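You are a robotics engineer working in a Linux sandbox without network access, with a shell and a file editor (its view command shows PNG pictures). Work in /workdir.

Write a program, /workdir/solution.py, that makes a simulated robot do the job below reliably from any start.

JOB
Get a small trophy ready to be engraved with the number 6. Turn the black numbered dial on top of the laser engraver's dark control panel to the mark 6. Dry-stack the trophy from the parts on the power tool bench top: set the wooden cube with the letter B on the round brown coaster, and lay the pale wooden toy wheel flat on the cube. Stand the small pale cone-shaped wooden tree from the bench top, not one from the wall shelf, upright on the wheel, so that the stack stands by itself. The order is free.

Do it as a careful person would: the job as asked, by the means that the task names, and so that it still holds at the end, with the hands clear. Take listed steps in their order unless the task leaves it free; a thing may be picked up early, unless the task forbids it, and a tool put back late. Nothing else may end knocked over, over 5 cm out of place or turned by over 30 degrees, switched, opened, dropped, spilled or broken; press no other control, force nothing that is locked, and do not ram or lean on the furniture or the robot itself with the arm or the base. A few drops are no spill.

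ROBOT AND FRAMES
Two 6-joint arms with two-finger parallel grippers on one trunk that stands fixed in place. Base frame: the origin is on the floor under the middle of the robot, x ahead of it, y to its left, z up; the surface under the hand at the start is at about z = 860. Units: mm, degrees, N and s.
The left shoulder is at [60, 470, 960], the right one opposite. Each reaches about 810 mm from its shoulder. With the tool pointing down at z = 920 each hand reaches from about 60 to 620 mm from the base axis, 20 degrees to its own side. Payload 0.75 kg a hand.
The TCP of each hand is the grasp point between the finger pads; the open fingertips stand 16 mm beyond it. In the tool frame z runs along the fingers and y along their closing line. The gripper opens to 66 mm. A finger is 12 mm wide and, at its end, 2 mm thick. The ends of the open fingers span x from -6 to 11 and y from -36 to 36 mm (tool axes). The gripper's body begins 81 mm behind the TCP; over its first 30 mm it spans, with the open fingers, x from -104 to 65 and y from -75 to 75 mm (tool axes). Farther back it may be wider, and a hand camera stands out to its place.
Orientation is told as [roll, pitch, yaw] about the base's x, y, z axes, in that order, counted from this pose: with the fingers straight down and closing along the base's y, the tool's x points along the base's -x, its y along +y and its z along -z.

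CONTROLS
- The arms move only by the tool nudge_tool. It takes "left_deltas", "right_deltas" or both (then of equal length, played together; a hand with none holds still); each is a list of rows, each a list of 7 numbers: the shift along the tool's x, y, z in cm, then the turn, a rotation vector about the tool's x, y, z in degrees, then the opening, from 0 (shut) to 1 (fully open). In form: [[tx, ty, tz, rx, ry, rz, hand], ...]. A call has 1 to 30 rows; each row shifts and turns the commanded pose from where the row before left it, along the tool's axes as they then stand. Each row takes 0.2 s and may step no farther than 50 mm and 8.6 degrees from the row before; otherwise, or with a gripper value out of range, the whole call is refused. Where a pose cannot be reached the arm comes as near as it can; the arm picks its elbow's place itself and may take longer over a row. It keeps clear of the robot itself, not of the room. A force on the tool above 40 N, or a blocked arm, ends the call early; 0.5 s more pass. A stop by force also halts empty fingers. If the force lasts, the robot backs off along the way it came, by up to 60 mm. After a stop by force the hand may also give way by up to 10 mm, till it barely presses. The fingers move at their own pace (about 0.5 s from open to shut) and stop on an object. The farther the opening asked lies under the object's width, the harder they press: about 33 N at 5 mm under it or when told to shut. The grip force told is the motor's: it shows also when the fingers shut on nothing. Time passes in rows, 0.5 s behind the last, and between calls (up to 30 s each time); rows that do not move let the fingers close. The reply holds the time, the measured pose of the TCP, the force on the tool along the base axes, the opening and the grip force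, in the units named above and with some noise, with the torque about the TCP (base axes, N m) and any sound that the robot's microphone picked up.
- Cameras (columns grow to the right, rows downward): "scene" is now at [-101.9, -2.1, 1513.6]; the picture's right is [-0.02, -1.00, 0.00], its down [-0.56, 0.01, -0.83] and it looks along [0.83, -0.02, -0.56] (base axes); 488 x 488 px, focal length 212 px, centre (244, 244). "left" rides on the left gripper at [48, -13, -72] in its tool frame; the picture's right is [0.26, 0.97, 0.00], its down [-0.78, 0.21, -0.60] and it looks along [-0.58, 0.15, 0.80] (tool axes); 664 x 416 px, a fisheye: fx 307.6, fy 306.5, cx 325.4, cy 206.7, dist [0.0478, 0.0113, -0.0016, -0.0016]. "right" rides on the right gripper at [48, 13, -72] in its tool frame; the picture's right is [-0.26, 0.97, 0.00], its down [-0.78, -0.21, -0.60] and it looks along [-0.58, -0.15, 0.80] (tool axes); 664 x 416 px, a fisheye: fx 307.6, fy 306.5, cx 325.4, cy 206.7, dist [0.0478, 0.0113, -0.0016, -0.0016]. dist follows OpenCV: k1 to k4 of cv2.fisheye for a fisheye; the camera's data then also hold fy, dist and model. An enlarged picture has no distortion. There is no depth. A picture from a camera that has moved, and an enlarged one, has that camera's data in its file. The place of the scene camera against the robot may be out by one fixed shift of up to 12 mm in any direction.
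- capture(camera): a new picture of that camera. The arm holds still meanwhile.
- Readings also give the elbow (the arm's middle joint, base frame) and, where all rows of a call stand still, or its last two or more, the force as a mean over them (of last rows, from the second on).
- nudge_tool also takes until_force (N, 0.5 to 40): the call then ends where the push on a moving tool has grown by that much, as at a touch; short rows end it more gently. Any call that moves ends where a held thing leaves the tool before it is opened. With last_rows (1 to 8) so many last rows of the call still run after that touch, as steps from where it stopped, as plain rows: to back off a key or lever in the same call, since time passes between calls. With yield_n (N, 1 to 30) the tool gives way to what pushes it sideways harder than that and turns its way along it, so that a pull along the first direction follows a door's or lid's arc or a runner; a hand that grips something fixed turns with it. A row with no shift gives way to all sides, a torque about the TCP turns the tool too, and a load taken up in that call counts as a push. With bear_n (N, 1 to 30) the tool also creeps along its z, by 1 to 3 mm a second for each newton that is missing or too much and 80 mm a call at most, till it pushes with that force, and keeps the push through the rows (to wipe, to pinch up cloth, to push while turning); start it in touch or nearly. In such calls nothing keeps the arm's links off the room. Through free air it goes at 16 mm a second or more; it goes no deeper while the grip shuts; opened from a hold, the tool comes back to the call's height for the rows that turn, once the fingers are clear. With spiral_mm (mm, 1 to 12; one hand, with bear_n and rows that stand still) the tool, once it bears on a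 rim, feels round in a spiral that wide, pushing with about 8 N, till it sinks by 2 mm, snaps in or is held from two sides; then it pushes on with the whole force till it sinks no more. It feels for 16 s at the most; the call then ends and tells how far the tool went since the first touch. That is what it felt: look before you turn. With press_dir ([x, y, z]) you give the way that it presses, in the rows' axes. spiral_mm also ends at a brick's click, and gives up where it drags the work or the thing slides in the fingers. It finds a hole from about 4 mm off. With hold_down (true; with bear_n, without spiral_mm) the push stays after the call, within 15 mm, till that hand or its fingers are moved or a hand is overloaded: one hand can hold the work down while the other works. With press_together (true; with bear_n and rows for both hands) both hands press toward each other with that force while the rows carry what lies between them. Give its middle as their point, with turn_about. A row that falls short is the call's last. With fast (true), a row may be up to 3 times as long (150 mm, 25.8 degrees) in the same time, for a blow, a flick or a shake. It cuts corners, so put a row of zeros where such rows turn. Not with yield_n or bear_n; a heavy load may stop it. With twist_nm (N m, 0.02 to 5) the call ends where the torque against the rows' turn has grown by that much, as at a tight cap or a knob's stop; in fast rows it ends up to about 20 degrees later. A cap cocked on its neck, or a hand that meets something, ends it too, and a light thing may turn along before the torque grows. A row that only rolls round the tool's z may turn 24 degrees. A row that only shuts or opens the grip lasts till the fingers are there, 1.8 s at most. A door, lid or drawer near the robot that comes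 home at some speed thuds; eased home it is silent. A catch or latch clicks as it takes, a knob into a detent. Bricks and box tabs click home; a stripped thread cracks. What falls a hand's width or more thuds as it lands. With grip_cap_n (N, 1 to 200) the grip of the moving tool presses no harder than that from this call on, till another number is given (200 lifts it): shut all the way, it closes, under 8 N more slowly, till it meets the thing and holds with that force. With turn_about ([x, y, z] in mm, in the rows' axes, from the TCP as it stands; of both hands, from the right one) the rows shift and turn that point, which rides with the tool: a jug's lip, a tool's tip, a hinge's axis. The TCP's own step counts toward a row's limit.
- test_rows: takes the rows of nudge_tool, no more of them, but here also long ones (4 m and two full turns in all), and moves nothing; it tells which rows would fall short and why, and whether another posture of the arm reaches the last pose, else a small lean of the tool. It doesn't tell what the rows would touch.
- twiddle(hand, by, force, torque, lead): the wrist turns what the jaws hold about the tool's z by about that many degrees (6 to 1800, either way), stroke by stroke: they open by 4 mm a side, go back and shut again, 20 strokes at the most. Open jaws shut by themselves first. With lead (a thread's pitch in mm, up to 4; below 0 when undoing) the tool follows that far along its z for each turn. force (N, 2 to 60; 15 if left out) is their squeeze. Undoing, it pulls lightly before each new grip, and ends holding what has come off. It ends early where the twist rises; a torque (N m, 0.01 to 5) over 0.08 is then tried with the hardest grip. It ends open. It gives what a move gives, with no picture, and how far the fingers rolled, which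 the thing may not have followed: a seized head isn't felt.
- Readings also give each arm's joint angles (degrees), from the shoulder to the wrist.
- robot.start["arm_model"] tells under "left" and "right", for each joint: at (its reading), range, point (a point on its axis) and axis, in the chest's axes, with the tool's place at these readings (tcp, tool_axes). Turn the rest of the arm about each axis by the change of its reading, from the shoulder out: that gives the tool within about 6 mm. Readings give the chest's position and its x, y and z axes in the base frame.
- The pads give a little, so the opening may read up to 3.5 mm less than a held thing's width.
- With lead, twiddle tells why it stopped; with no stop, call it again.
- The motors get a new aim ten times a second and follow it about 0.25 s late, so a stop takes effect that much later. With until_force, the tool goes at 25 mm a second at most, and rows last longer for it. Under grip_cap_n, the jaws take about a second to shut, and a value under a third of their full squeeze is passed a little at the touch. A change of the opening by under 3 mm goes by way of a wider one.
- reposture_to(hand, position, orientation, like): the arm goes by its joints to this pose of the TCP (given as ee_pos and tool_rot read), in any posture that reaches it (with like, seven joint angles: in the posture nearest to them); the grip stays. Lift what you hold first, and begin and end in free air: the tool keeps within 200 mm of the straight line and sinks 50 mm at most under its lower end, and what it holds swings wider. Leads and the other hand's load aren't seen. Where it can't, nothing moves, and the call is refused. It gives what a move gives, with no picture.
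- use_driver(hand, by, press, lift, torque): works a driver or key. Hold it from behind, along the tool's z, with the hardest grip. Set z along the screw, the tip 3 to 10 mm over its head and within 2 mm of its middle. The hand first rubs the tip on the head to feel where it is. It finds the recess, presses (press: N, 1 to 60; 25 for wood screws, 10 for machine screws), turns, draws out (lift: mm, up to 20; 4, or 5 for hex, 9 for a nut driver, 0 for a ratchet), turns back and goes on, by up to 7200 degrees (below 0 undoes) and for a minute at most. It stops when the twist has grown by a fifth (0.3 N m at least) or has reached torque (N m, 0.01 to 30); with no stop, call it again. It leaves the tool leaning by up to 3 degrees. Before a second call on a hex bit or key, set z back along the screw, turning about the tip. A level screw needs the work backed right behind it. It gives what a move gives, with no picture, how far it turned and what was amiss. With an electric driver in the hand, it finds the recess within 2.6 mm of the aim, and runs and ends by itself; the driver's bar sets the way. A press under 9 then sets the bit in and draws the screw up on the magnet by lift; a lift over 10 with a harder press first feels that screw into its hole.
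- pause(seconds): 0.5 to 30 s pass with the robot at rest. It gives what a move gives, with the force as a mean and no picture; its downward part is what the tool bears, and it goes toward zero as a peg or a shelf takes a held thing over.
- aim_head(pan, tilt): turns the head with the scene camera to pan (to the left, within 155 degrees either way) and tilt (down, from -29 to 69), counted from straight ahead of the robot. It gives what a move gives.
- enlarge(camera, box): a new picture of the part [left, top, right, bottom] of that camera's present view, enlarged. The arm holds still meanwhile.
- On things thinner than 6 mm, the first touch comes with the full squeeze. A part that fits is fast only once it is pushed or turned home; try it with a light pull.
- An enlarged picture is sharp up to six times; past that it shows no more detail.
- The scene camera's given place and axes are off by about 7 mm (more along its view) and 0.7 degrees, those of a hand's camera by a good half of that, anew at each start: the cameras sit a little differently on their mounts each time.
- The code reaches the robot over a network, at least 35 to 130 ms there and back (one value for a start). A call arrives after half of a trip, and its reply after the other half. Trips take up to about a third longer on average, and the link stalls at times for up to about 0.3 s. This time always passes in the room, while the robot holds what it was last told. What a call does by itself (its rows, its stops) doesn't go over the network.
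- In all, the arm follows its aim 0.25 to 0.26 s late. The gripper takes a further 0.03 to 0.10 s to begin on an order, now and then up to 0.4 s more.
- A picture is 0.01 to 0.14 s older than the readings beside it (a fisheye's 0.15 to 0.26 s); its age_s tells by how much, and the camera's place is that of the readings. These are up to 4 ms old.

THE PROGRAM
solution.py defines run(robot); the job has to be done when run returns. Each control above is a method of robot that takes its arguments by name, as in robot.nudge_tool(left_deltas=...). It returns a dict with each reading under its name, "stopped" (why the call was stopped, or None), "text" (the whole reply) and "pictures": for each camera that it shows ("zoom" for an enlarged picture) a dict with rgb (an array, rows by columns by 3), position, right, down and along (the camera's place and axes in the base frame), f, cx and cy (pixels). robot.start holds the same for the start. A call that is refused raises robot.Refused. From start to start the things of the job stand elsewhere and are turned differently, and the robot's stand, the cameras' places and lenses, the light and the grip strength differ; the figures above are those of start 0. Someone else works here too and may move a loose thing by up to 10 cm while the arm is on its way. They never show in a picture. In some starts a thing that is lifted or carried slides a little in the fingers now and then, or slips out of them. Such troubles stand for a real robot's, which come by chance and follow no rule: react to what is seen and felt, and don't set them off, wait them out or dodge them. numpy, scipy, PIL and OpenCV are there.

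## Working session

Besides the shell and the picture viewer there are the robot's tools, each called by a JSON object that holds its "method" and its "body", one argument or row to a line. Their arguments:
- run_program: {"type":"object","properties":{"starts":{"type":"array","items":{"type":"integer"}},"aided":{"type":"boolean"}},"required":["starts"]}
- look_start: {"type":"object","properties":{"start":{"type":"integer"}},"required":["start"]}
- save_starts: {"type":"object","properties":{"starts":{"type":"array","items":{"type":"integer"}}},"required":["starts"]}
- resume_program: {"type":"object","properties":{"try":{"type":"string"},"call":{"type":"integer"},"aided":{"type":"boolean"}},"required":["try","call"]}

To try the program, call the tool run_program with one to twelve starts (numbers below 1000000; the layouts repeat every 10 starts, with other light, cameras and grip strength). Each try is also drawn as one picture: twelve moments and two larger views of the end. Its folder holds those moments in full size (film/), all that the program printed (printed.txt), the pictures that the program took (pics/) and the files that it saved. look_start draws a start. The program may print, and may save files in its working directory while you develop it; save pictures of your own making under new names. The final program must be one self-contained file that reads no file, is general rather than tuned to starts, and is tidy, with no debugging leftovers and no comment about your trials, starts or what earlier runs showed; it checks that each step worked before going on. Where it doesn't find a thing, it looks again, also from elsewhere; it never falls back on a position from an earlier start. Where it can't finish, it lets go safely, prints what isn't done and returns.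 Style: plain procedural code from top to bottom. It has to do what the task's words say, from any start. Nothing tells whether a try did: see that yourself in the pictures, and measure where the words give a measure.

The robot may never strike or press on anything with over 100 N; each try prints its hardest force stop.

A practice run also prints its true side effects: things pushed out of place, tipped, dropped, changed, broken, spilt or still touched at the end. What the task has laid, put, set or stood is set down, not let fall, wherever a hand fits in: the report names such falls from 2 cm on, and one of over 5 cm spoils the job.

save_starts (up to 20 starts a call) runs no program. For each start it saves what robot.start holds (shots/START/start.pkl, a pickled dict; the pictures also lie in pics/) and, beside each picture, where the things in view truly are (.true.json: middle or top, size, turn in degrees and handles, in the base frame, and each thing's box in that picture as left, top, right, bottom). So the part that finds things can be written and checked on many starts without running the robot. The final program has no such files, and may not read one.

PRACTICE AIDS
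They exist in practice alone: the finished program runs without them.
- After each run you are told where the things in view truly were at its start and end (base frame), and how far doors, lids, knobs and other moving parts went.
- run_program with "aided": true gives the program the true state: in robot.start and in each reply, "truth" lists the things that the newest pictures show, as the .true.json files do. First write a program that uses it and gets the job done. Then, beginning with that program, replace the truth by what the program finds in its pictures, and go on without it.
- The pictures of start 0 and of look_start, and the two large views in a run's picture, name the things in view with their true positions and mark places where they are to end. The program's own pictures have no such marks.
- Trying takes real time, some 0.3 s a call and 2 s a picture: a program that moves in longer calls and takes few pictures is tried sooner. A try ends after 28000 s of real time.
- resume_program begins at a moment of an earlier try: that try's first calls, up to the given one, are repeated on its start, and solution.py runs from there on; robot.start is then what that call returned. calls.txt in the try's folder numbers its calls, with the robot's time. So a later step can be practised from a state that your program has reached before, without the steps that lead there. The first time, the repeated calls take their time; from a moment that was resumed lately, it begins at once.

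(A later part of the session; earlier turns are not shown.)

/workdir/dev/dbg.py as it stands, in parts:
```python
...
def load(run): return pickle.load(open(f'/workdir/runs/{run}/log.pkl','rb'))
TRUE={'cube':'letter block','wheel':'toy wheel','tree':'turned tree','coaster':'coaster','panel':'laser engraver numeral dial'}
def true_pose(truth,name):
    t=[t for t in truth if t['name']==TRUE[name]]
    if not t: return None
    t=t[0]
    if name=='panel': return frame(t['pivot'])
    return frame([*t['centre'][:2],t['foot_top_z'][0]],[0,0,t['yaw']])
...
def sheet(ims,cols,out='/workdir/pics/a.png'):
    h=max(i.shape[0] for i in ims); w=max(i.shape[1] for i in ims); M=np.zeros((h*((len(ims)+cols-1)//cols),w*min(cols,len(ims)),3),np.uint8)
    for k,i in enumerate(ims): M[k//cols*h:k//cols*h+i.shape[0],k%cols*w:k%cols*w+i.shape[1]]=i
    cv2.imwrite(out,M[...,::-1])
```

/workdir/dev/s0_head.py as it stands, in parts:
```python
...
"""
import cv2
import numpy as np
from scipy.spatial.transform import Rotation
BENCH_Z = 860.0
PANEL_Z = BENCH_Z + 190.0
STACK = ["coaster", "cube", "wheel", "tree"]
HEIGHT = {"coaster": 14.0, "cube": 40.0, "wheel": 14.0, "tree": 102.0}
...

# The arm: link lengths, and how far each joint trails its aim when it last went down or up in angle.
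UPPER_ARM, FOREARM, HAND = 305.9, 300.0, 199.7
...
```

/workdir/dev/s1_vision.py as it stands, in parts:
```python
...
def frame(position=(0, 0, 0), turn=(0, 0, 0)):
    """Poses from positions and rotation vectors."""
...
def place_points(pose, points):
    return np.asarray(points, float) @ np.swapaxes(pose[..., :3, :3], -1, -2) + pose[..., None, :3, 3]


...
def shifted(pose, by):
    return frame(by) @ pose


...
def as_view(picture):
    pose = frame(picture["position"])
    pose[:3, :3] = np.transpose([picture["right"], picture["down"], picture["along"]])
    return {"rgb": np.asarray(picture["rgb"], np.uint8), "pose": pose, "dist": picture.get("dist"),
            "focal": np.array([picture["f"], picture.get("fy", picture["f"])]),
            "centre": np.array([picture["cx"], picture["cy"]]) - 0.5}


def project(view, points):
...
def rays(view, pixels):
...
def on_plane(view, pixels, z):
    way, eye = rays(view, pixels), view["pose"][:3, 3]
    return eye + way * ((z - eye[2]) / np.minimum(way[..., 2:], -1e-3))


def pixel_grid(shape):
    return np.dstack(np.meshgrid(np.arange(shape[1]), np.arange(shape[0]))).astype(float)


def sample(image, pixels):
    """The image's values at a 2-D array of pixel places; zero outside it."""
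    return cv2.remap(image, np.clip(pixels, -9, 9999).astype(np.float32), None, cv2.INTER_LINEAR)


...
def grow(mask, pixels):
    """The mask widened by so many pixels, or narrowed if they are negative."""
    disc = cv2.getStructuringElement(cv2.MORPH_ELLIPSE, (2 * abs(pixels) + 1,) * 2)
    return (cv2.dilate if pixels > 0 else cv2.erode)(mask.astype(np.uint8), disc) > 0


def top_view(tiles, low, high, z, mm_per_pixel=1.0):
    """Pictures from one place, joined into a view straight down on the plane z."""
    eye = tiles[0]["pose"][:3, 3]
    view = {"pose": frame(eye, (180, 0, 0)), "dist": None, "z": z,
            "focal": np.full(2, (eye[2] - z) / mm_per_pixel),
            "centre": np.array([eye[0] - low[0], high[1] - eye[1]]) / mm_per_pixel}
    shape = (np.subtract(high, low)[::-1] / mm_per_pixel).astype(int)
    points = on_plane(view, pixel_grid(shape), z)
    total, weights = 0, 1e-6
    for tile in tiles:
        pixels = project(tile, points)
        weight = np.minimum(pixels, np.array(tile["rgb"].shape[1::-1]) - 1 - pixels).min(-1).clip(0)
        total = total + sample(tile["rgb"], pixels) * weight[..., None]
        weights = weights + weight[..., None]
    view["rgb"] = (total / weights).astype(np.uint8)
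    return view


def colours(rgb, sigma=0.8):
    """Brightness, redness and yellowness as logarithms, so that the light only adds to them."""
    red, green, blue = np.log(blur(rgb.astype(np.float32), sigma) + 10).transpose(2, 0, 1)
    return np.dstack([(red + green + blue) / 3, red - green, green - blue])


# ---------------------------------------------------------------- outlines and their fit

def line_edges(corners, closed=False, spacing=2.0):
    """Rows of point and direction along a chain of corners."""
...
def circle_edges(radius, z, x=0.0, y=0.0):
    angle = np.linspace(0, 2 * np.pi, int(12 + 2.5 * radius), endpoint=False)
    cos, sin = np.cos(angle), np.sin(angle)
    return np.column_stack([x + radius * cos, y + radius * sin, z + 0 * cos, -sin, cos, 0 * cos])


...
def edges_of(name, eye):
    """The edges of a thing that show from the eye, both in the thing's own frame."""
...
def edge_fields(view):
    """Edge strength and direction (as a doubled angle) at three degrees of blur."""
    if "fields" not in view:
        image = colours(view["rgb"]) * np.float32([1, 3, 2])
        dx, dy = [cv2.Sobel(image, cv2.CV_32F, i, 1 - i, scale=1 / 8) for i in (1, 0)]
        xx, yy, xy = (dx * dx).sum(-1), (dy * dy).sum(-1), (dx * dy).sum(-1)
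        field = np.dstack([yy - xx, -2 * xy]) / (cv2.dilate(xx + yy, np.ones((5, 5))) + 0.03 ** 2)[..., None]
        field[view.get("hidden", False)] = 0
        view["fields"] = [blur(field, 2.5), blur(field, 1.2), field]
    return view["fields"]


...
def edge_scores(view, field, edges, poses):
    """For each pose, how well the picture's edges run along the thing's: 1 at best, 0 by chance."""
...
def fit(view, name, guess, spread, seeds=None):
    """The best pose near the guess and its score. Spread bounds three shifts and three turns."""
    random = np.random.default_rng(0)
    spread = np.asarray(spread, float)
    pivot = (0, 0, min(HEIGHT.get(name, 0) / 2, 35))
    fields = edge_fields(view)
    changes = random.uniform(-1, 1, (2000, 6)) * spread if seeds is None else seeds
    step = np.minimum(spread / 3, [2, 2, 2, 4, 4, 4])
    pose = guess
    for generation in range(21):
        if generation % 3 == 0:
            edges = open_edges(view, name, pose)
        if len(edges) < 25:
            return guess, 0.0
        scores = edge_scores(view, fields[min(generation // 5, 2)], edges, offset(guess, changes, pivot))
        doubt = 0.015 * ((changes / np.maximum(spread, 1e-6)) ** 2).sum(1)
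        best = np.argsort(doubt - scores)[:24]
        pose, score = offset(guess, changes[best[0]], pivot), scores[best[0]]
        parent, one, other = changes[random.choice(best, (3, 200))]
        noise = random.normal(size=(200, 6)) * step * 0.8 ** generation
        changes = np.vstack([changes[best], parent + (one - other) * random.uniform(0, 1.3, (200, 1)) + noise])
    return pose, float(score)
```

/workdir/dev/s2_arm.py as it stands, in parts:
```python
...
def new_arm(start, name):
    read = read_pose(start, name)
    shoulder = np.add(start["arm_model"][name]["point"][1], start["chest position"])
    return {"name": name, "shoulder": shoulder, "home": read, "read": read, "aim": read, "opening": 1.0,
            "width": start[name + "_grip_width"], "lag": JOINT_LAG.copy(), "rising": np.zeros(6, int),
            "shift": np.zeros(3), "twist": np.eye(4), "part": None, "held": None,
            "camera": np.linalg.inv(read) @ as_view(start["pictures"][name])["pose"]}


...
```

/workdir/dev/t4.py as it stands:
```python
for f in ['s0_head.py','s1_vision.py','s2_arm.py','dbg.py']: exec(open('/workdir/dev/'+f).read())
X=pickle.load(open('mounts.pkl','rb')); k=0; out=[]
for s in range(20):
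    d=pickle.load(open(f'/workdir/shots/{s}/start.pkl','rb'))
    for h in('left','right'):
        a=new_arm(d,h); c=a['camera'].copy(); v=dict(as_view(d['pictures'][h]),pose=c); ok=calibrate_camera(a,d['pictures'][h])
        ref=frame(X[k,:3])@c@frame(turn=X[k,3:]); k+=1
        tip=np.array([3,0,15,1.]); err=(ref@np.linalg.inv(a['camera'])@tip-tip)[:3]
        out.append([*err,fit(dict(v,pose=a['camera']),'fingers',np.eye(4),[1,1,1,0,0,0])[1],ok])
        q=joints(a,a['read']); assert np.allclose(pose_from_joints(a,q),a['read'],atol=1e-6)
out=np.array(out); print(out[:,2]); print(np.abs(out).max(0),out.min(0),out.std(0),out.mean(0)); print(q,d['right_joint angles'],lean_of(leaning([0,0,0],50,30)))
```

```bash
cd /workdir/dev; python3 - <<'E'
s=open('s0_head.py').read()
s=s.replace('''# The arm: link''','''# Bodies to keep clear of, as (x, y, bottom, top, half length, half width, rounding) in each thing's frame.
# The engraver's frame lies at the foot of its dial.
SOLIDS = {
    "coaster": [(0, 0, 0, 14, 0, 0, 45)],
    "cube": [(0, 0, 0, 40, 18, 18, 2)],
    "wheel": [(0, 0, 0, 14, 0, 0, 24)],
    "tree": [(0, 0, 0, 15, 0, 0, 26), (0, 0, 15, 45, 0, 0, 22), (0, 0, 45, 70, 0, 0, 16), (0, 0, 70, 102, 0, 0, 8)],
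    "panel": [(15, 250, -190, 0, 175, 300, 0), (-174, 0, -108, -72, 14, 18, 0), (-180, 270, -32, -12, 22, 70, 0),
              (-110, 0, 0, 10, 0, 20, 13)],
    "knob": [(0, 0, 0, 30, 0, 0, 16)],
}
CLUTTER_HEIGHT = 75.0
GOOD_FIT = {"coaster": 0.33, "cube": 0.25, "wheel": 0.33, "tree": 0.3, "panel": 0.25}

# The dial's marks lie 30 degrees apart, clockwise, with the middle of the scale toward the display.
MARK_STEP, MIDDLE_MARK, WANTED_MARK = 30.0, 4.5, 6

# The arm: link''')
open('s0_head.py','w').write(s)
s=open('s1_vision.py').read()
s=s.replace('''# ---------------------------------------------------------------- outlines and their fit
''','''def hull_mask(view, pixels):
    mask = np.zeros(view["rgb"].shape[:2], np.uint8)
    return cv2.fillConvexPoly(mask, cv2.convexHull(np.clip(pixels, -9999, 9999).astype(np.int32)), 1) > 0


def cover(view, poses):
    """Where these things show in the picture."""
    mask = np.zeros(view["rgb"].shape[:2], bool)
    ring = circle_edges(1, 0)[:, :2]
    for name, pose in poses.items():
        for x, y, bottom, top, length, width, rounding in SOLIDS[name]:
            rim = (x, y) + np.sign(ring + 1e-6) * (length, width) + ring * rounding
            points = [(*spot, z) for spot in rim for z in (bottom, top)]
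            mask |= hull_mask(view, project(view, place_points(pose, points)))
    return mask


# ---------------------------------------------------------------- outlines and their fit
''')
open('s1_vision.py','w').write(s)
E
cat > s3_survey.py <<'E'


# ---------------------------------------------------------------- the survey by the head camera

def close_look(robot, head, point, half=125.0):
    """An enlarged picture that reaches so many mm to each side of a point."""
    middle = project(head, np.asarray(point, float))
    reach = min(half * head["focal"][0] / np.linalg.norm(point - head["pose"][:3, 3]), 200)
    middle = np.clip(middle, reach, np.array(head["rgb"].shape[1::-1]) - reach)
    box = [int(value) for value in [*middle - reach, *middle + reach]]
    view = as_view(robot.enlarge(camera="scene", box=box)["pictures"]["zoom"])
    view["pose"][2, 3] = head["pose"][2, 3]
    return view


def rest_poses(name):
    """The ways in which a thing may rest, most likely first, each at several turns."""
    turns = {"cube": range(0, 90, 10), "panel": range(-15, 16, 3)}.get(name, [0])
    rests = [[frame((0, 0, PANEL_Z if name == "panel" else BENCH_Z), (0, 0, turn)) for turn in turns]]
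    if name == "tree":
        rests.append([frame((0, 0, BENCH_Z), (0, 0, turn)) @ LYING_TREE for turn in range(0, 360, 10)])
    return rests


def search(view, name, rests):
    """The three most likely places of a thing anywhere in a top view."""
    grid = np.pad(pixel_grid((33, 33)).reshape(-1, 2) * 4 - 64, ((0, 0), (0, 1)))
    found = []
    for x in np.arange(MAP_LOW[0] + 80, MAP_HIGH[0], 130):
        for y in np.arange(MAP_LOW[1] + 80, MAP_HIGH[1], 130):
            options = []
            for rest in rests:
                pose = shifted(rest, (x, y, 0))
                edges = edges_of(name, np.linalg.solve(pose, view["pose"][:, 3])[:3])[::3]
                scores = edge_scores(view, edge_fields(view)[0], edges, shifted(pose, grid))
                options.append((scores.max(), shifted(pose, grid[scores.argmax()])))
            found.append(max(options, key=lambda option: option[0]))
    found.sort(key=lambda option: -option[0])
    found = [fit_resting(view, name, pose, 6) for _, pose in found[:6]]
    return [pose for pose, _ in sorted(found, key=lambda option: -option[1])[:3]]


def is_upright(pose):
    return pose[2, 2] > 0.7


def fit_resting(view, name, guess, reach):
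    """Fit a thing that may have slid and turned on what it rests on."""
    if not is_upright(guess):
        return fit(view, name, guess, [4, reach, reach, 12, 5, 0])
    return fit(view, name, guess, [reach, reach, 0, 0, 0, {"cube": 12, "panel": 4}.get(name, 0)])


def find(robot, head, view, name):
    """Search a top view for a thing, and confirm it in an enlarged picture."""
    for rests in rest_poses(name):
        for guess in search(view, name, rests):
            close = close_look(robot, head, place_points(guess, [(0, 0, HEIGHT.get(name, 0) / 2)])[0])
            pose, score = fit_resting(close, name, guess, 6)
            if score > GOOD_FIT[name]:
                return pose, close
    return None, None


def height_error(view, coaster):
    """How much too high the head camera's place is given, from the coaster's apparent size."""
    ray = coaster[:3, 3] - view["pose"][:3, 3]
    seeds = np.outer(np.linspace(-45, 45, 91), [*ray / ray[2], 0, 0, 0])
    return fit(view, "coaster", coaster, [150, 150, 150, 0, 0, 0], seeds)[0][2, 3] - coaster[2, 3]


def read_dial(view, panel):
    """The mark, with its fraction, at which the white pointer on the black knob stands."""
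    angles = np.arange(-180, 180, 1.5)
    places = np.pad(pixel_grid((11, 11)).reshape(-1, 2) * 0.6 - 3, ((0, 0), (0, 1)))
    poses = panel @ frame(places[:, None], np.outer(-angles, (0, 0, 1))).reshape(-1, 4, 4)
    brightness = colours(view["rgb"])[..., 0]
    middle, left, right, behind = [
        sample(brightness, project(view, place_points(poses, line_edges(ends, spacing=1)[:, :3]))).mean(1)
        for ends in [[(4, y, 29), (13, y, 29)] for y in (0, 3.5, -3.5)] + [[(-2, 0, 28), (-12, 0, 28)]]]
    contrast = middle - (left + right + behind) / 3
    return MIDDLE_MARK + angles[contrast.argmax() % len(angles)] / MARK_STEP if contrast.max() > 0.6 else None


def mark_bench(ground, poses):
    """Note in the top view where the bench is bare, and how far each spot is from other gear."""
    image = colours(ground["rgb"], 1.5)
    things = grow(cover(ground, poses), 8)
    around = grow(cover(ground, {"coaster": poses["coaster"]}), 70) & ~things
    bright, red, yellow = np.moveaxis(image - np.median(image[around], 0), -1, 0)
    gear = (yellow < -0.17) | (bright < -0.8)
    wood = grow(~gear & ~things & (abs(red) < 0.12), -3)
    _, labels, stats, _ = cv2.connectedComponentsWithStats(wood.astype(np.uint8))
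    bench = grow(hull_mask(ground, np.argwhere(labels == 1 + stats[1:, 4].argmax())[:, ::-1]), -12)
    gear = grow(grow(gear & bench & ~things, -7), 7)
    ground["flat"] = bench & ~things & ~grow(gear, 10)
    ground["gear"] = cv2.distanceTransform((~gear).astype(np.uint8), cv2.DIST_L2, 3)


def stack_top(robot, head, coaster, level):
    """How many parts stand on the coaster, of those that were put there, and the top one's pose."""
    for level in range(level, 0, -1):
        name, foot = STACK[level], sum(HEIGHT[below] for below in STACK[:level])
        guess = shifted(coaster, (0, 0, foot))
        view = close_look(robot, head, guess[:3, 3] + (0, 0, HEIGHT[name] / 2))
        pose, score = fit(view, name, guess, [22, 22, 0, 0, 0, 45 * (name == "cube")])
        if score > GOOD_FIT[name]:
            return level, pose
    return 0, coaster


def survey(robot, world, pan):
    """Map the bench, find the panel and the parts, and read the dial. Tells what it didn't find."""
    robot.aim_head(pan=pan, tilt=42)
    head = as_view(robot.capture(camera="scene")["pictures"]["scene"])
    head["pose"][2, 3] -= world.get("head error", 0)
    tiles = [close_look(robot, head, (500, y, BENCH_Z), 275) for y in (-300, 0, 300)]
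    coaster, close = find(robot, head, top_view(tiles, BENCH_Z), "coaster")
    if coaster is None:
        return "coaster"
    if "head error" not in world:
        world["head error"] = height_error(close, coaster)
        for view in [head, close, *tiles]:
            view["pose"][2, 3] -= world["head error"]
        coaster = fit_resting(close, "coaster", coaster, 50)[0]
    panel, close = find(robot, head, top_view(tiles, PANEL_Z), "panel")
    mark = None if panel is None else read_dial(close, panel)
    if mark is None:
        return "dial"
    level, top = stack_top(robot, head, coaster, world["level"])
    poses = {"panel": panel, "knob": panel, "coaster": coaster, STACK[level]: top}
    for below, name in zip(STACK, STACK[1:level]):
        poses[name] = shifted(poses[below], (0, 0, HEIGHT[below]))
    ground = top_view(tiles, BENCH_Z)
    for name in STACK[level + 1:]:
        poses[name], _ = find(robot, head, ground, name)
        if poses[name] is None:
            return name
    mark_bench(ground, poses)
    world.update(ground=ground, poses=poses, mark=mark, level=level)
    return None
E
python3 - <<'E'
s=open('s1_vision.py').read()
s=s.replace('def top_view(tiles, low, high, z, mm_per_pixel=1.0):\n    """Pictures from one place, joined into a view straight down on the plane z."""','def top_view(tiles, z):\n    """Pictures from one place, joined into a view straight down on the plane z, at 1 mm a pixel."""')
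s=s.replace('''            "focal": np.full(2, (eye[2] - z) / mm_per_pixel),
            "centre": np.array([eye[0] - low[0], high[1] - eye[1]]) / mm_per_pixel}
    shape = (np.subtract(high, low)[::-1] / mm_per_pixel).astype(int)
    points = on_plane(view, pixel_grid(shape), z)
''','''            "focal": np.full(2, eye[2] - z), "centre": np.array([eye[0] - MAP_LOW[0], MAP_HIGH[1] - eye[1]])}
    points = on_plane(view, pixel_grid(np.subtract(MAP_HIGH, MAP_LOW)[::-1]), z)
''')
s=s.replace('"dist": None, "z": z,\n','"dist": None,\n')
open('s1_vision.py','w').write(s)
s=open('s0_head.py').read()
s=s.replace('STACK = [','MAP_LOW, MAP_HIGH = (210, -470), (860, 470)\nSTACK = [')
s=s.replace('CLUTTER_HEIGHT','LYING_TREE = np.array([[-0.259, 0, 0.966, -27], [0, 1, 0, 0], [-0.966, 0, -0.259, 29], [0, 0, 0, 1]])\nCLUTTER_HEIGHT')
open('s0_head.py','w').write(s)
E
cat > fake.py <<'E'
# a stand-in robot that serves enlargements from logged pictures
for f in ['s0_head.py','s1_vision.py','s2_arm.py','s3_survey.py','dbg.py']: exec(open('/workdir/dev/'+f).read())
class Fake:
    def __init__(s,run):
        s.L=load(run); s.start=s.L[0]; s.scene=s.L[1]['pictures']['scene']; s.Z=[as_view(s.scene)]+[as_view(e['pictures']['zoom']) for e in s.L if e['tag'].startswith('zoom')]; s.n=0
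    def aim_head(s,**k): pass
    def capture(s,camera): return {'pictures':{'scene':s.scene}}
    def enlarge(s,camera,box):
        s.n+=1; p=dict(s.scene); k=488/(box[2]-box[0]); p.update(f=p['f']*k,cx=(p['cx']-box[0])*k,cy=(p['cy']-box[1])*k); p.pop('fy',None)
        v=as_view(p); R=rays(v,pixel_grid((488,488)))*500+v['pose'][:3,3]; im=np.zeros((488,488,3),np.uint8)
        for z in sorted(s.Z,key=lambda z:z['focal'][0]):
            u=project(z,R); ok=(u>1).all(-1)&(u<486).all(-1); im[ok]=sample(z['rgb'],u)[ok]
        p['rgb']=im; return {'pictures':{'zoom':p}}
E
cat > t5.py <<'E'
exec(open('fake.py').read()); import time,sys
ims=[]; W={}; _f=fit_resting
def fit_resting(v,n,g,r):
    P,sc=_f(v,n,g,r); S.append(f'{n[:2]}{sc:.2f}'+('*' if v['rgb'].shape[0]==488 else '')); return P,sc
for s in (0,2,7,11,12,13,14,15,16,17,18,19):
    r=Fake(f'005_start{s}'); w={'level':0}; t=time.time(); S=[]; miss=survey(r,w,0); print(s,miss,r.n,'%.1fs'%(time.time()-t),round(w['head error']),w.get('mark'),[(w['poses'][n]-true_pose(r.start['truth'],n))[:2,3].round(0).tolist() for n in TRUE] if not miss else '')
    if s in(0,12,16): print(*S)
    if miss: print(*S); continue
    g=w['ground']; im=g['rgb'].copy(); im[~g['flat']]//=2; im[g['gear']==0]=(255,0,0); ims.append(cv2.resize(im,None,fx=.45,fy=.45,interpolation=cv2.INTER_AREA)); g.pop('fields',0); W[s]=(w,{k:v for k,v in r.start.items()})
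sheet(ims,6); pickle.dump(W,open('worlds.pkl','wb'))
E
python3 t5.py
```

```text
0 None 8 24.9s 6 9.8 [[-8.0, -4.0], [-7.0, -4.0], [-5.0, -5.0], [-8.0, -4.0], [-9.0, -4.0]]
co0.61 co0.22 co0.22 co0.18 co0.20 co0.19 co0.62* co0.74* pa0.59 pa0.23 pa0.23 pa0.19 pa0.15 pa0.23 pa0.59* cu0.53 cu0.26 cu0.53 cu0.26 cu0.24 cu0.24 cu0.52* wh0.52 wh0.22 wh0.23 wh0.19 wh0.23 wh0.19 wh0.55* tr0.58 tr0.19 tr0.21 tr0.19 tr0.16 tr0.19 tr0.54*
2 None 8 24.8s 15 9.55 [[-7.0, -5.0], [-6.0, -4.0], [-5.0, -3.0], [-6.0, -4.0], [-10.0, -7.0]]
7 None 8 26.4s 8 9.45 [[-7.0, -1.0], [-10.0, -2.0], [-11.0, -3.0], [-10.0, -3.0], [-6.0, -5.0]]
11 None 8 29.5s 2 9.65 [[-6.0, -3.0], [-5.0, -2.0], [-1.0, -2.0], [-6.0, -1.0], [-11.0, 1.0]]
12 None 8 25.2s -1 9.55 [[-1.0, 2.0], [1.0, 0.0], [4.0, 0.0], [1.0, 2.0], [-2.0, 2.0]]
co0.61 co0.32 co0.29 co0.20 co0.20 co0.17 co0.63* co0.64* pa0.46 pa0.15 pa0.23 pa0.15 pa0.12 pa0.15 pa0.54* cu0.45 cu0.26 cu0.25 cu0.22 cu0.29 cu0.22 cu0.43* wh0.52 wh0.23 wh0.18 wh0.17 wh0.23 wh0.19 wh0.55* tr0.58 tr0.58 tr0.16 tr0.16 tr0.15 tr0.15 tr0.55*
13 None 8 21.9s 2 9.6 [[7.0, 2.0], [8.0, 3.0], [10.0, 3.0], [7.0, 3.0], [3.0, 3.0]]
14 None 8 22.1s -1 9.4 [[-3.0, -12.0], [-4.0, -13.0], [-4.0, -14.0], [-6.0, -17.0], [-0.0, -15.0]]
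15 None 8 27.2s -3 9.65 [[7.0, 2.0], [7.0, 3.0], [9.0, 2.0], [6.0, 3.0], [5.0, 3.0]]
16 None 8 23.3s -6 9.65 [[2.0, -4.0], [2.0, -3.0], [4.0, -3.0], [1.0, -3.0], [0.0, -3.0]]
co0.62 co0.23 co0.22 co0.22 co0.18 co0.18 co0.60* co0.69* pa0.51 pa0.15 pa0.24 pa0.51 pa0.18 pa0.15 pa0.51* cu0.60 cu0.60 cu0.21 cu0.19 cu0.24 cu0.24 cu0.66* wh0.54 wh0.20 wh0.24 wh0.21 wh0.24 wh0.19 wh0.56* tr0.59 tr0.21 tr0.18 tr0.21 tr0.15 tr0.15 tr0.55*
17 None 8 23.3s 29 9.45 [[-2.0, -12.0], [-4.0, -11.0], [-5.0, -10.0], [-3.0, -12.0], [-4.0, -14.0]]
18 None 8 22.0s -3 9.45 [[3.0, 2.0], [2.0, 2.0], [2.0, 2.0], [1.0, 1.0], [3.0, -0.0]]
19 None 8 22.8s -3 9.6 [[-2.0, -5.0], [-1.0, -5.0], [3.0, -5.0], [-2.0, -4.0], [-10.0, -3.0]]
```

View /workdir/pics/a.png

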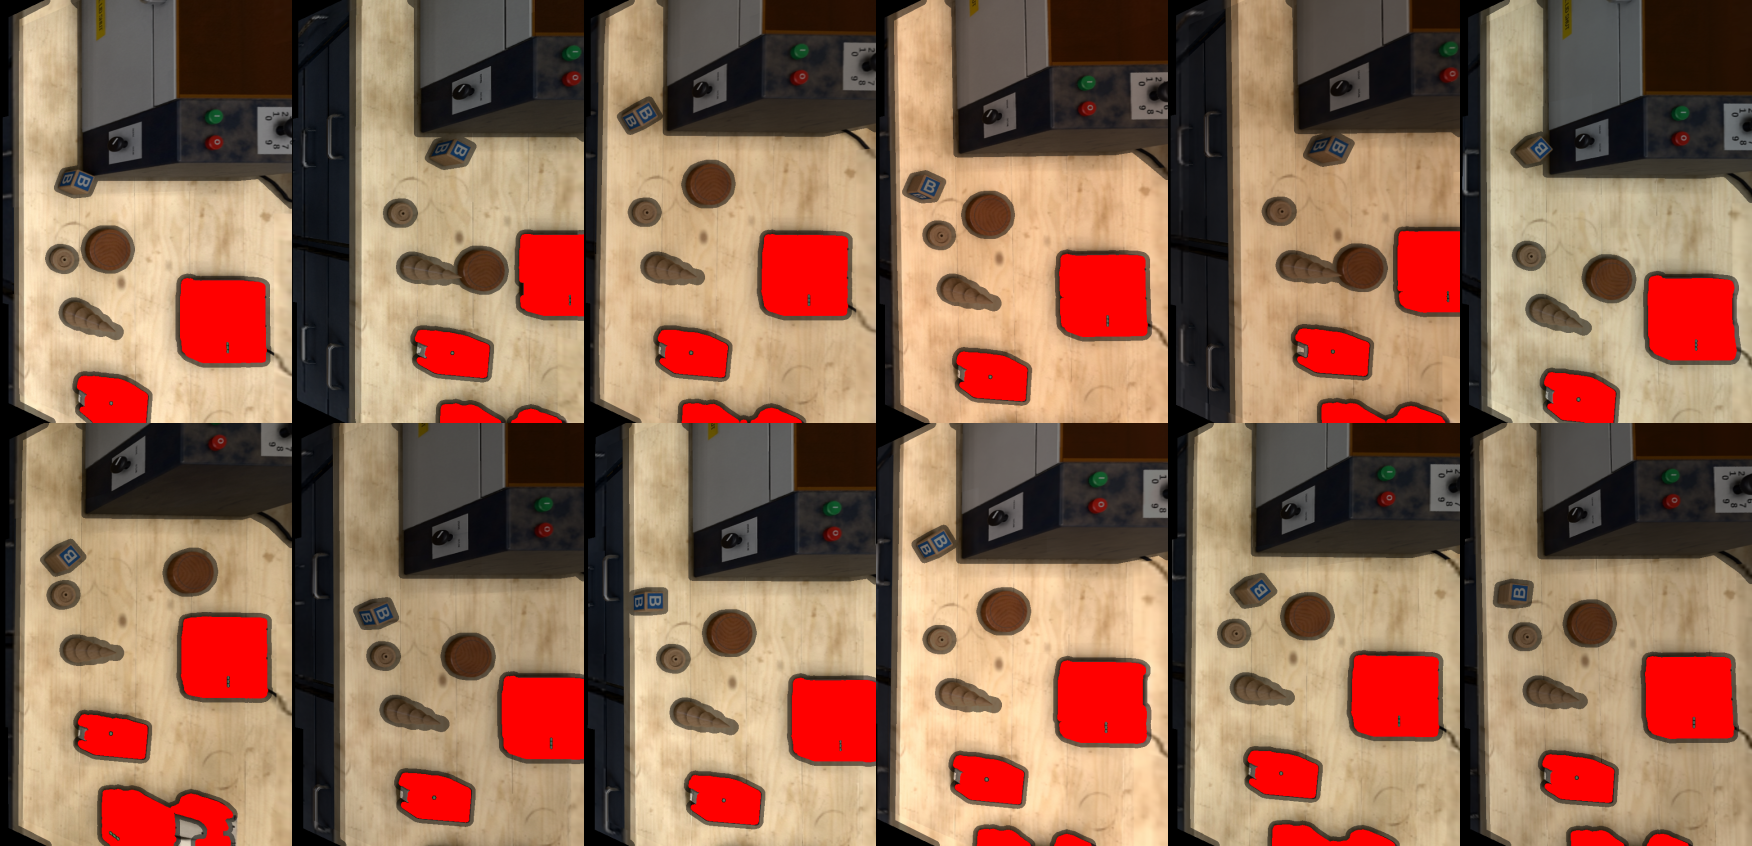

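```bash
cd /workdir/dev; cat > /tmp/x.py <<'E'
exec(open('fake.py').read())
W=pickle.load(open('worlds.pkl','rb')); ims=[]
for s in (0,2,12,14,17,11):
    M=load(f'005_start{s}'); w=W[s][0]
    v=[as_view(e['pictures']['zoom']) for e in M if e['tag']=='zoom '+TRUE['panel']][0]; v['pose'][2,3]-=w['head error']; P=w['poses']['panel']
    c=project(v,P[:3,3]+[0,0,20]); k=5; im=cv2.resize(v['rgb'],None,fx=k,fy=k,interpolation=cv2.INTER_CUBIC)
    def dots(pts,col):
        for u in (project(v,place_points(P,pts))+.5)*k-.5: cv2.circle(im,(int(u[0]),int(u[1])),1,col,-1)
    dots(circle_edges(15.5,21)[:,:3],(0,255,0)); dots(circle_edges(7,0)[:,:3],(0,255,255)); dots([(r*.707,r*.707,29) for r in (0,4,8,12,16)],(255,0,0))
    ims.append(cv2.getRectSubPix(im,(560,480),tuple(c*k)))
sheet(ims,3)
E
python3 /tmp/x.py
```

```text
(no output)
```

View /workdir/pics/a.png

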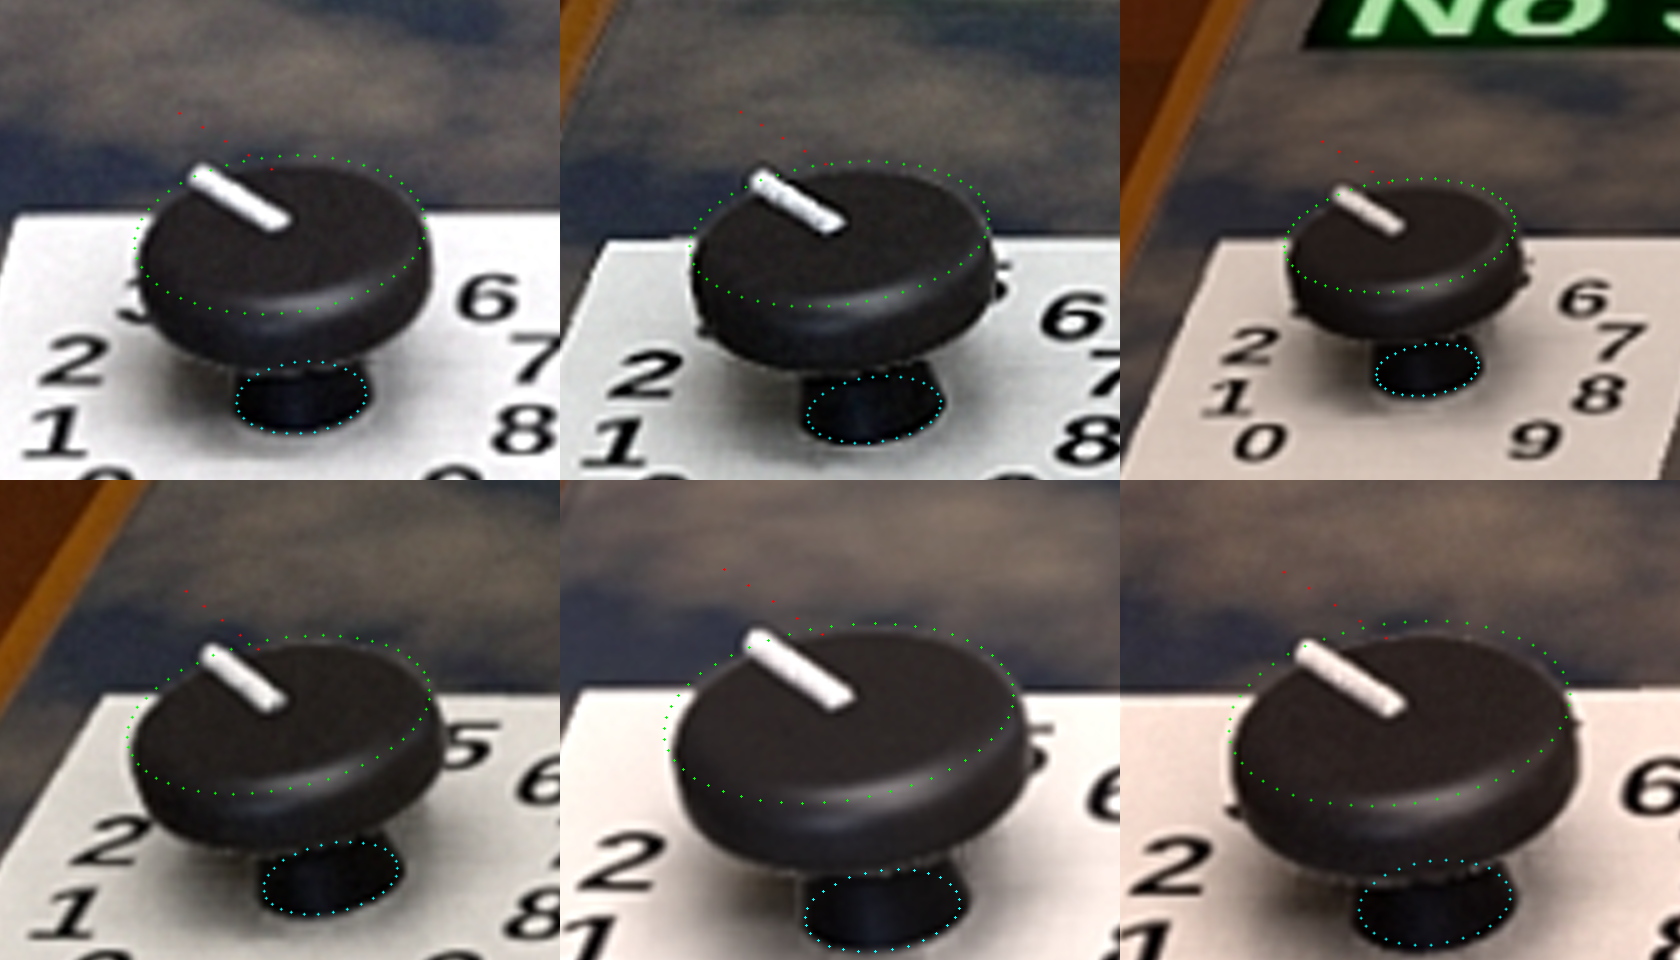

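```bash
cd /workdir/dev; python3 - <<'E'
s=open('s3_survey.py').read()
s=s.replace('[[(4, y, 29), (13, y, 29)] for y in (0, 3.5, -3.5)] + [[(-2, 0, 28), (-12, 0, 28)]]]','[[(1, y, 22.6), (12, y, 22.6)] for y in (0, 3.5, -3.5)] + [[(-4, 0, 22), (-10, 0, 22)]]]')
s=s.replace('contrast = middle - (left + right + behind) / 3','contrast = middle - np.maximum((left + right) / 2, behind)')
s=s.replace('{"cube": range(0, 90, 10), "panel": range(-15, 16, 3)}','{"cube": range(0, 90, 15), "panel": range(-15, 16, 5)}')
s=s.replace('pixel_grid((33, 33)).reshape(-1, 2) * 4 - 64','pixel_grid((26, 26)).reshape(-1, 2) * 5 - 62')
s=s.replace('[:3])[::3]','[:3])[::4]')
s=s.replace('''    found = [fit_resting(view, name, pose, 6) for _, pose in found[:6]]
    return [pose for pose, _ in sorted(found, key=lambda option: -option[1])[:3]]
''','''    return [pose for _, pose in found[:5]]
''').replace('The three most likely','The five most likely')
a=s.index('def find('); b=s.index('def height_error')
s=s[:a]+'''def guesses(view, name, last):
    """Where to look for a thing: where it was last seen, then wherever the top view suggests it."""
    if last is not None:
        yield last
    for rests in rest_poses(name):
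        yield from search(view, name, rests)


def find(robot, head, view, name, last):
    """A thing's pose and the enlarged picture that confirms it."""
    for guess in guesses(view, name, last):
        guess, score = fit_resting(view, name, guess, 7)
        if score > GOOD_FIT[name]:
            close = close_look(robot, head, place_points(guess, [(0, 0, HEIGHT.get(name, 0) / 2)])[0])
            pose, score = fit_resting(close, name, guess, 4)
            if score > GOOD_FIT[name]:
                return pose, close
    return None, None


'''+s[b:]
s=s.replace('"coaster")\n    if coaster is None','"coaster", last.get("coaster"))\n    if coaster is None').replace('PANEL_Z), "panel")','PANEL_Z), "panel", last.get("panel"))').replace('find(robot, head, ground, name)','find(robot, head, ground, name, last.get(name))')
s=s.replace('''    robot.aim_head(pan=pan, tilt=42)
''','''    last = world["seen"]
    robot.aim_head(pan=pan, tilt=42)
''').replace('world.update(ground=ground, poses=poses, mark=mark, level=level)','last.update({name: poses[name] for name in ["panel", "coaster", *STACK[level + 1:]]})\n    world.update(ground=ground, poses=poses, mark=mark, level=level)')
open('s3_survey.py','w').write(s)
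s=open('s0_head.py').read()
s=s.replace('"knob": [(0, 0, 0, 30, 0, 0, 16)]','"knob": [(0, 0, 0, 24, 0, 0, 16)]')
s=s.replace('GOOD_FIT = {"coaster": 0.33, "cube": 0.25, "wheel": 0.33, "tree": 0.3, "panel": 0.25}','GOOD_FIT = {"coaster": 0.35, "cube": 0.31, "wheel": 0.35, "tree": 0.3, "panel": 0.3}')
open('s0_head.py','w').write(s)
s=open('s1_vision.py').read()
s=s.replace('changes = random.uniform(-1, 1, (2000, 6)) * spread if seeds is None else seeds','count = int(np.clip(np.prod(1 + spread / 2), 200, 2500))\n    changes = random.uniform(-1, 1, (count, 6)) * spread if seeds is None else seeds').replace('(3, 200)','(3, 120)').replace('(200, 6)','(120, 6)').replace('(200, 1)','(120, 1)')
open('s1_vision.py','w').write(s)
E
sed -i "s/w={'level':0}/w={'level':0,'seen':{}}/; s/if s in(0,12,16): print/if s in(12,17): print/" t5.py; python3 t5.py;  python3 t4.py | tail -2
```

```text
0 None 8 10.5s 5 3.05 [[-7.0, -4.0], [-7.0, -4.0], [-5.0, -5.0], [-8.0, -4.0], [-9.0, -4.0]]
2 None 8 10.2s 15 3.1 [[-7.0, -5.0], [-6.0, -4.0], [-5.0, -3.0], [-6.0, -4.0], [-10.0, -7.0]]
7 None 8 7.9s 8 3.05 [[-7.0, -1.0], [-10.0, -2.0], [-11.0, -3.0], [-11.0, -3.0], [-7.0, -5.0]]
11 None 8 8.6s 2 3.05 [[424.0, -218.0], [-5.0, -2.0], [-1.0, -2.0], [-6.0, -1.0], [-10.0, 1.0]]
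12 None 8 9.1s -1 3.0 [[-1.0, 2.0], [1.0, 1.0], [4.0, 0.0], [1.0, 2.0], [-2.0, 3.0]]
co0.61 co0.63* co0.64* pa0.46 pa0.54* cu0.46 cu0.43* wh0.52 wh0.55* tr0.58 tr0.55*
13 None 8 7.8s 2 2.95 [[7.0, 2.0], [8.0, 3.0], [10.0, 3.0], [7.0, 3.0], [3.0, 3.0]]
14 None 8 7.9s -1 3.1 [[-3.0, -12.0], [-4.0, -13.0], [-4.0, -14.0], [-6.0, -17.0], [-0.0, -15.0]]
15 None 8 8.0s -3 3.0 [[7.0, 2.0], [7.0, 3.0], [9.0, 3.0], [6.0, 3.0], [5.0, 3.0]]
16 None 8 7.6s -6 2.9 [[2.0, -4.0], [2.0, -3.0], [4.0, -3.0], [1.0, -3.0], [0.0, -3.0]]
17 None 8 8.2s 30 3.05 [[-2.0, -12.0], [-4.0, -11.0], [-5.0, -10.0], [-4.0, -12.0], [-4.0, -14.0]]
co0.44 co0.37* co0.70* pa0.43 pa0.43* cu0.56 cu0.68* wh0.53 wh0.56* tr0.51 tr0.43*
18 None 9 8.2s -3 3.05 [[3.0, 2.0], [2.0, 2.0], [1.0, 2.0], [1.0, 1.0], [3.0, 0.0]]
19 None 8 9.1s -3 3.0 [[-2.0, -5.0], [-1.0, -5.0], [3.0, -5.0], [-2.0, -4.0], [-10.0, -4.0]]
[ 3.32  3.04 10.41  0.82  1.  ] [ -0.76  -2.83 -10.41   0.56   1.  ] [0.72 0.69 2.09 0.07 0.  ] [-0.07 -0.04 -0.7   0.72  1.  ]
[ -0.01  -7.98  79.59   0.11 108.79   0.12] [0.0, -19.2, 0.0, 90.8, 0.1, 108.9, 0.1] (np.float64(50.0), np.float64(29.999999999999993))
```

```bash
cd /workdir/dev; python3 - <<'E'
s=open('s3_survey.py').read()
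a=s.index('def search('); b=s.index('def read_dial')
s=s[:a]+'''def is_upright(pose):
    return pose[2, 2] > 0.7


def fit_resting(view, name, guess, reach):
    """Fit a thing that may have slid and turned on what it rests on."""
    if not is_upright(guess):
        return fit(view, name, guess, [4, reach, reach, 12, 5, 0])
    return fit(view, name, guess, [reach, reach, 0, 0, 0, {"cube": 12, "panel": 4}.get(name, 0)])


def fit_by_size(view, name, guess, reach):
    """Fit an upright, unturned thing whose distance is left to its apparent size."""
    ray = guess[:3, 3] - view["pose"][:3, 3]
    chance = np.random.default_rng(0).uniform(-1, 1, (3000, 3))
    seeds = np.outer(chance[:, 0] * 50, [*ray / ray[2], 0, 0, 0])
    seeds[:, :2] += chance[:, 1:] * reach
    return fit(view, name, guess, [150, 150, 150, 0, 0, 0], seeds)


def looks_wooden(view, name, pose):
    """Whether much of the thing is redder than the bench and about as yellow."""
    image = colours(view["rgb"])
    bench = np.median(image[image[..., 2] > np.percentile(image[..., 2], 60)], 0)
    _, red, yellow = (image[cover(view, {name: pose})] - bench).T
    return np.mean((red > 0.03) & (yellow > -0.15)) > 0.25


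def search(view, name, rests):
    """The five most likely places of a thing anywhere in a top view."""
    grid = np.pad(pixel_grid((26, 26)).reshape(-1, 2) * 5 - 62, ((0, 0), (0, 1)))
    found = []
    for x in np.arange(MAP_LOW[0] + 80, MAP_HIGH[0], 130):
        for y in np.arange(MAP_LOW[1] + 80, MAP_HIGH[1], 130):
            options = []
            for rest in rests:
                pose = shifted(rest, (x, y, 0))
                edges = edges_of(name, np.linalg.solve(pose, view["pose"][:, 3])[:3])[::3]
                scores = edge_scores(view, edge_fields(view)[0], edges, shifted(pose, grid))
                options.append((scores.max(), shifted(pose, grid[scores.argmax()])))
            found.append(max(options, key=lambda option: option[0]))
    found.sort(key=lambda option: -option[0])
    return list(islice((pose for _, pose in found if name == "panel" or looks_wooden(view, name, pose)), 5))


def find(robot, head, view, name):
    """Search a top view for a thing. Gives its pose and the enlarged picture that confirms it."""
    refine = fit_by_size if name == "coaster" else fit_resting
    for rests in rest_poses(name):
        fits = [refine(view, name, guess, 7) for guess in search(view, name, rests)]
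        for guess, _ in sorted(fits, key=lambda option: -option[1])[:2]:
            close = close_look(robot, head, place_points(guess, [(0, 0, HEIGHT.get(name, 0) / 2)])[0])
            pose, score = refine(close, name, guess, 4)
            if score > GOOD_FIT[name]:
                return pose, close
    return None, None


'''+s[b:]
a=s.index('def survey(')
s=s[:a]+'''def survey(robot, world, pan):
    """Map the bench, find the panel and the parts, and read the dial. Tells what it didn't find."""
    robot.aim_head(pan=pan, tilt=42)
    head = as_view(robot.capture(camera="scene")["pictures"]["scene"])
    tiles = [close_look(robot, head, (500, y, BENCH_Z), 275) for y in (-300, 0, 300)]
    coaster, _ = find(robot, head, top_view(tiles, BENCH_Z), "coaster")
    if coaster is None:
        return "coaster"
    # The coaster's known size tells the camera's true height over the bench.
    for view in [head, *tiles]:
        view["pose"][2, 3] += BENCH_Z - coaster[2, 3]
    coaster[2, 3] = BENCH_Z
    panel, close = find(robot, head, top_view(tiles, PANEL_Z), "panel")
    mark = None if panel is None else read_dial(close, panel)
    if mark is None:
        return "dial"
    level, top = stack_top(robot, head, coaster, world["level"])
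    poses = {"panel": panel, "knob": panel, "coaster": coaster, STACK[level]: top}
    for below, name in zip(STACK, STACK[1:level]):
        poses[name] = shifted(poses[below], (0, 0, HEIGHT[below]))
    ground = top_view(tiles, BENCH_Z)
    for name in STACK[level + 1:]:
        poses[name], _ = find(robot, head, ground, name)
        if poses[name] is None:
            return name
    mark_bench(ground, poses)
    world.update(ground=ground, poses=poses, mark=mark, level=level)
    return None
'''
s=s.replace('''    image = colours(view["rgb"])
    bench = np.median(image[image[..., 2] > np.percentile(image[..., 2], 60)], 0)
    _, red, yellow = (image[cover(view, {name: pose})] - bench).T
''','''    _, red, yellow = view["tint"][cover(view, {name: pose})].T
''').replace('return np.mean((red > 0.03) & (yellow > -0.15)) > 0.25','return np.sum((red > 0.03) & (yellow > -0.15)) > 0.25 * len(red) + 100')
s=s.replace('''    image = colours(ground["rgb"], 1.5)
''','').replace('''    around = grow(cover(ground, {"coaster": poses["coaster"]}), 70) & ~things
    bright, red, yellow = np.moveaxis(image - np.median(image[around], 0), -1, 0)
''','''    bright, red, yellow = np.moveaxis(ground["tint"], -1, 0)
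''')
open('s3_survey.py','w').write(s)
s=open('s1_vision.py').read()
s=s.replace('''    view["rgb"] = (total / weights).astype(np.uint8)
''','''    view["rgb"] = (total / weights).astype(np.uint8)
    # The tint is the colour against the bench's, which fills the brightest third of the view.
    image = colours(view["rgb"], 1.5)
    warmth = image[..., 0] + image[..., 2]
    view["tint"] = image - np.median(image[warmth > np.percentile(warmth, 67)], 0)
''')
open('s1_vision.py','w').write(s)
s=open('s0_head.py').read()
s=s.replace('import cv2\n','from itertools import islice\n\nimport cv2\n')
open('s0_head.py','w').write(s)
E
sed -i "s/round(w\['head error'\]),//" t5.py; python3 t5.py
```

```text
0 None 8 14.3s 3.05 [[-8.0, -4.0], [-7.0, -4.0], [-5.0, -5.0], [-8.0, -4.0], [-9.0, -4.0]]
2 None 8 14.5s 3.1 [[-7.0, -5.0], [-6.0, -4.0], [-5.0, -3.0], [-6.0, -4.0], [-10.0, -7.0]]
7 cube 7 13.3s None 
pa0.52 pa0.24 pa0.19 pa0.13 pa0.19 pa0.50* cu0.24 cu0.21 cu0.29 cu0.24 cu0.19 cu0.17* cu0.19*
11 None 8 12.9s 3.05 [[-6.0, -3.0], [-5.0, -2.0], [-1.0, -2.0], [-6.0, -1.0], [-11.0, 1.0]]
12 None 8 14.5s 3.0 [[-1.0, 2.0], [1.0, 0.0], [4.0, 0.0], [1.0, 2.0], [-2.0, 2.0]]
pa0.46 pa0.15 pa0.23 pa0.11 pa0.15 pa0.54* cu0.45 cu0.26 cu0.29 cu0.23 cu0.17 cu0.43* wh0.52 wh0.23 wh0.18 wh0.23 wh0.19 wh0.55* tr0.58 tr0.58 tr0.17 tr0.15 tr0.16 tr0.55*
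13 None 8 15.4s 3.0 [[7.0, 2.0], [8.0, 3.0], [10.0, 3.0], [7.0, 2.0], [3.0, 3.0]]
14 None 8 12.2s 3.1 [[-3.0, -12.0], [-4.0, -13.0], [-4.0, -14.0], [-6.0, -17.0], [-0.0, -15.0]]
15 cube 7 11.0s None 
pa0.51 pa0.51 pa0.17 pa0.16 pa0.15 pa0.52* cu0.22 cu0.23 cu0.20 cu0.17 cu0.22 cu0.18* cu0.19*
16 cube 7 11.2s None 
pa0.51 pa0.18 pa0.24 pa0.28 pa0.18 pa0.51* cu0.24 cu0.24 cu0.23 cu0.17 cu0.17 cu0.20* cu0.19*
17 None 8 13.7s 3.05 [[-2.0, -12.0], [-5.0, -11.0], [-5.0, -10.0], [-4.0, -12.0], [-4.0, -15.0]]
pa0.44 pa0.18 pa0.26 pa0.14 pa0.25 pa0.44* cu0.56 cu0.26 cu0.34 cu0.23 cu0.22 cu0.68* wh0.53 wh0.23 wh0.20 wh0.23 wh0.15 wh0.56* tr0.50 tr0.15 tr0.16 tr0.15 tr0.15 tr0.43*
18 None 8 14.6s 3.05 [[3.0, 2.0], [2.0, 2.0], [2.0, 2.0], [1.0, 1.0], [3.0, 0.0]]
19 None 8 11.6s 3.0 [[-2.0, -5.0], [-1.0, -5.0], [3.0, -5.0], [-2.0, -4.0], [-10.0, -3.0]]
```

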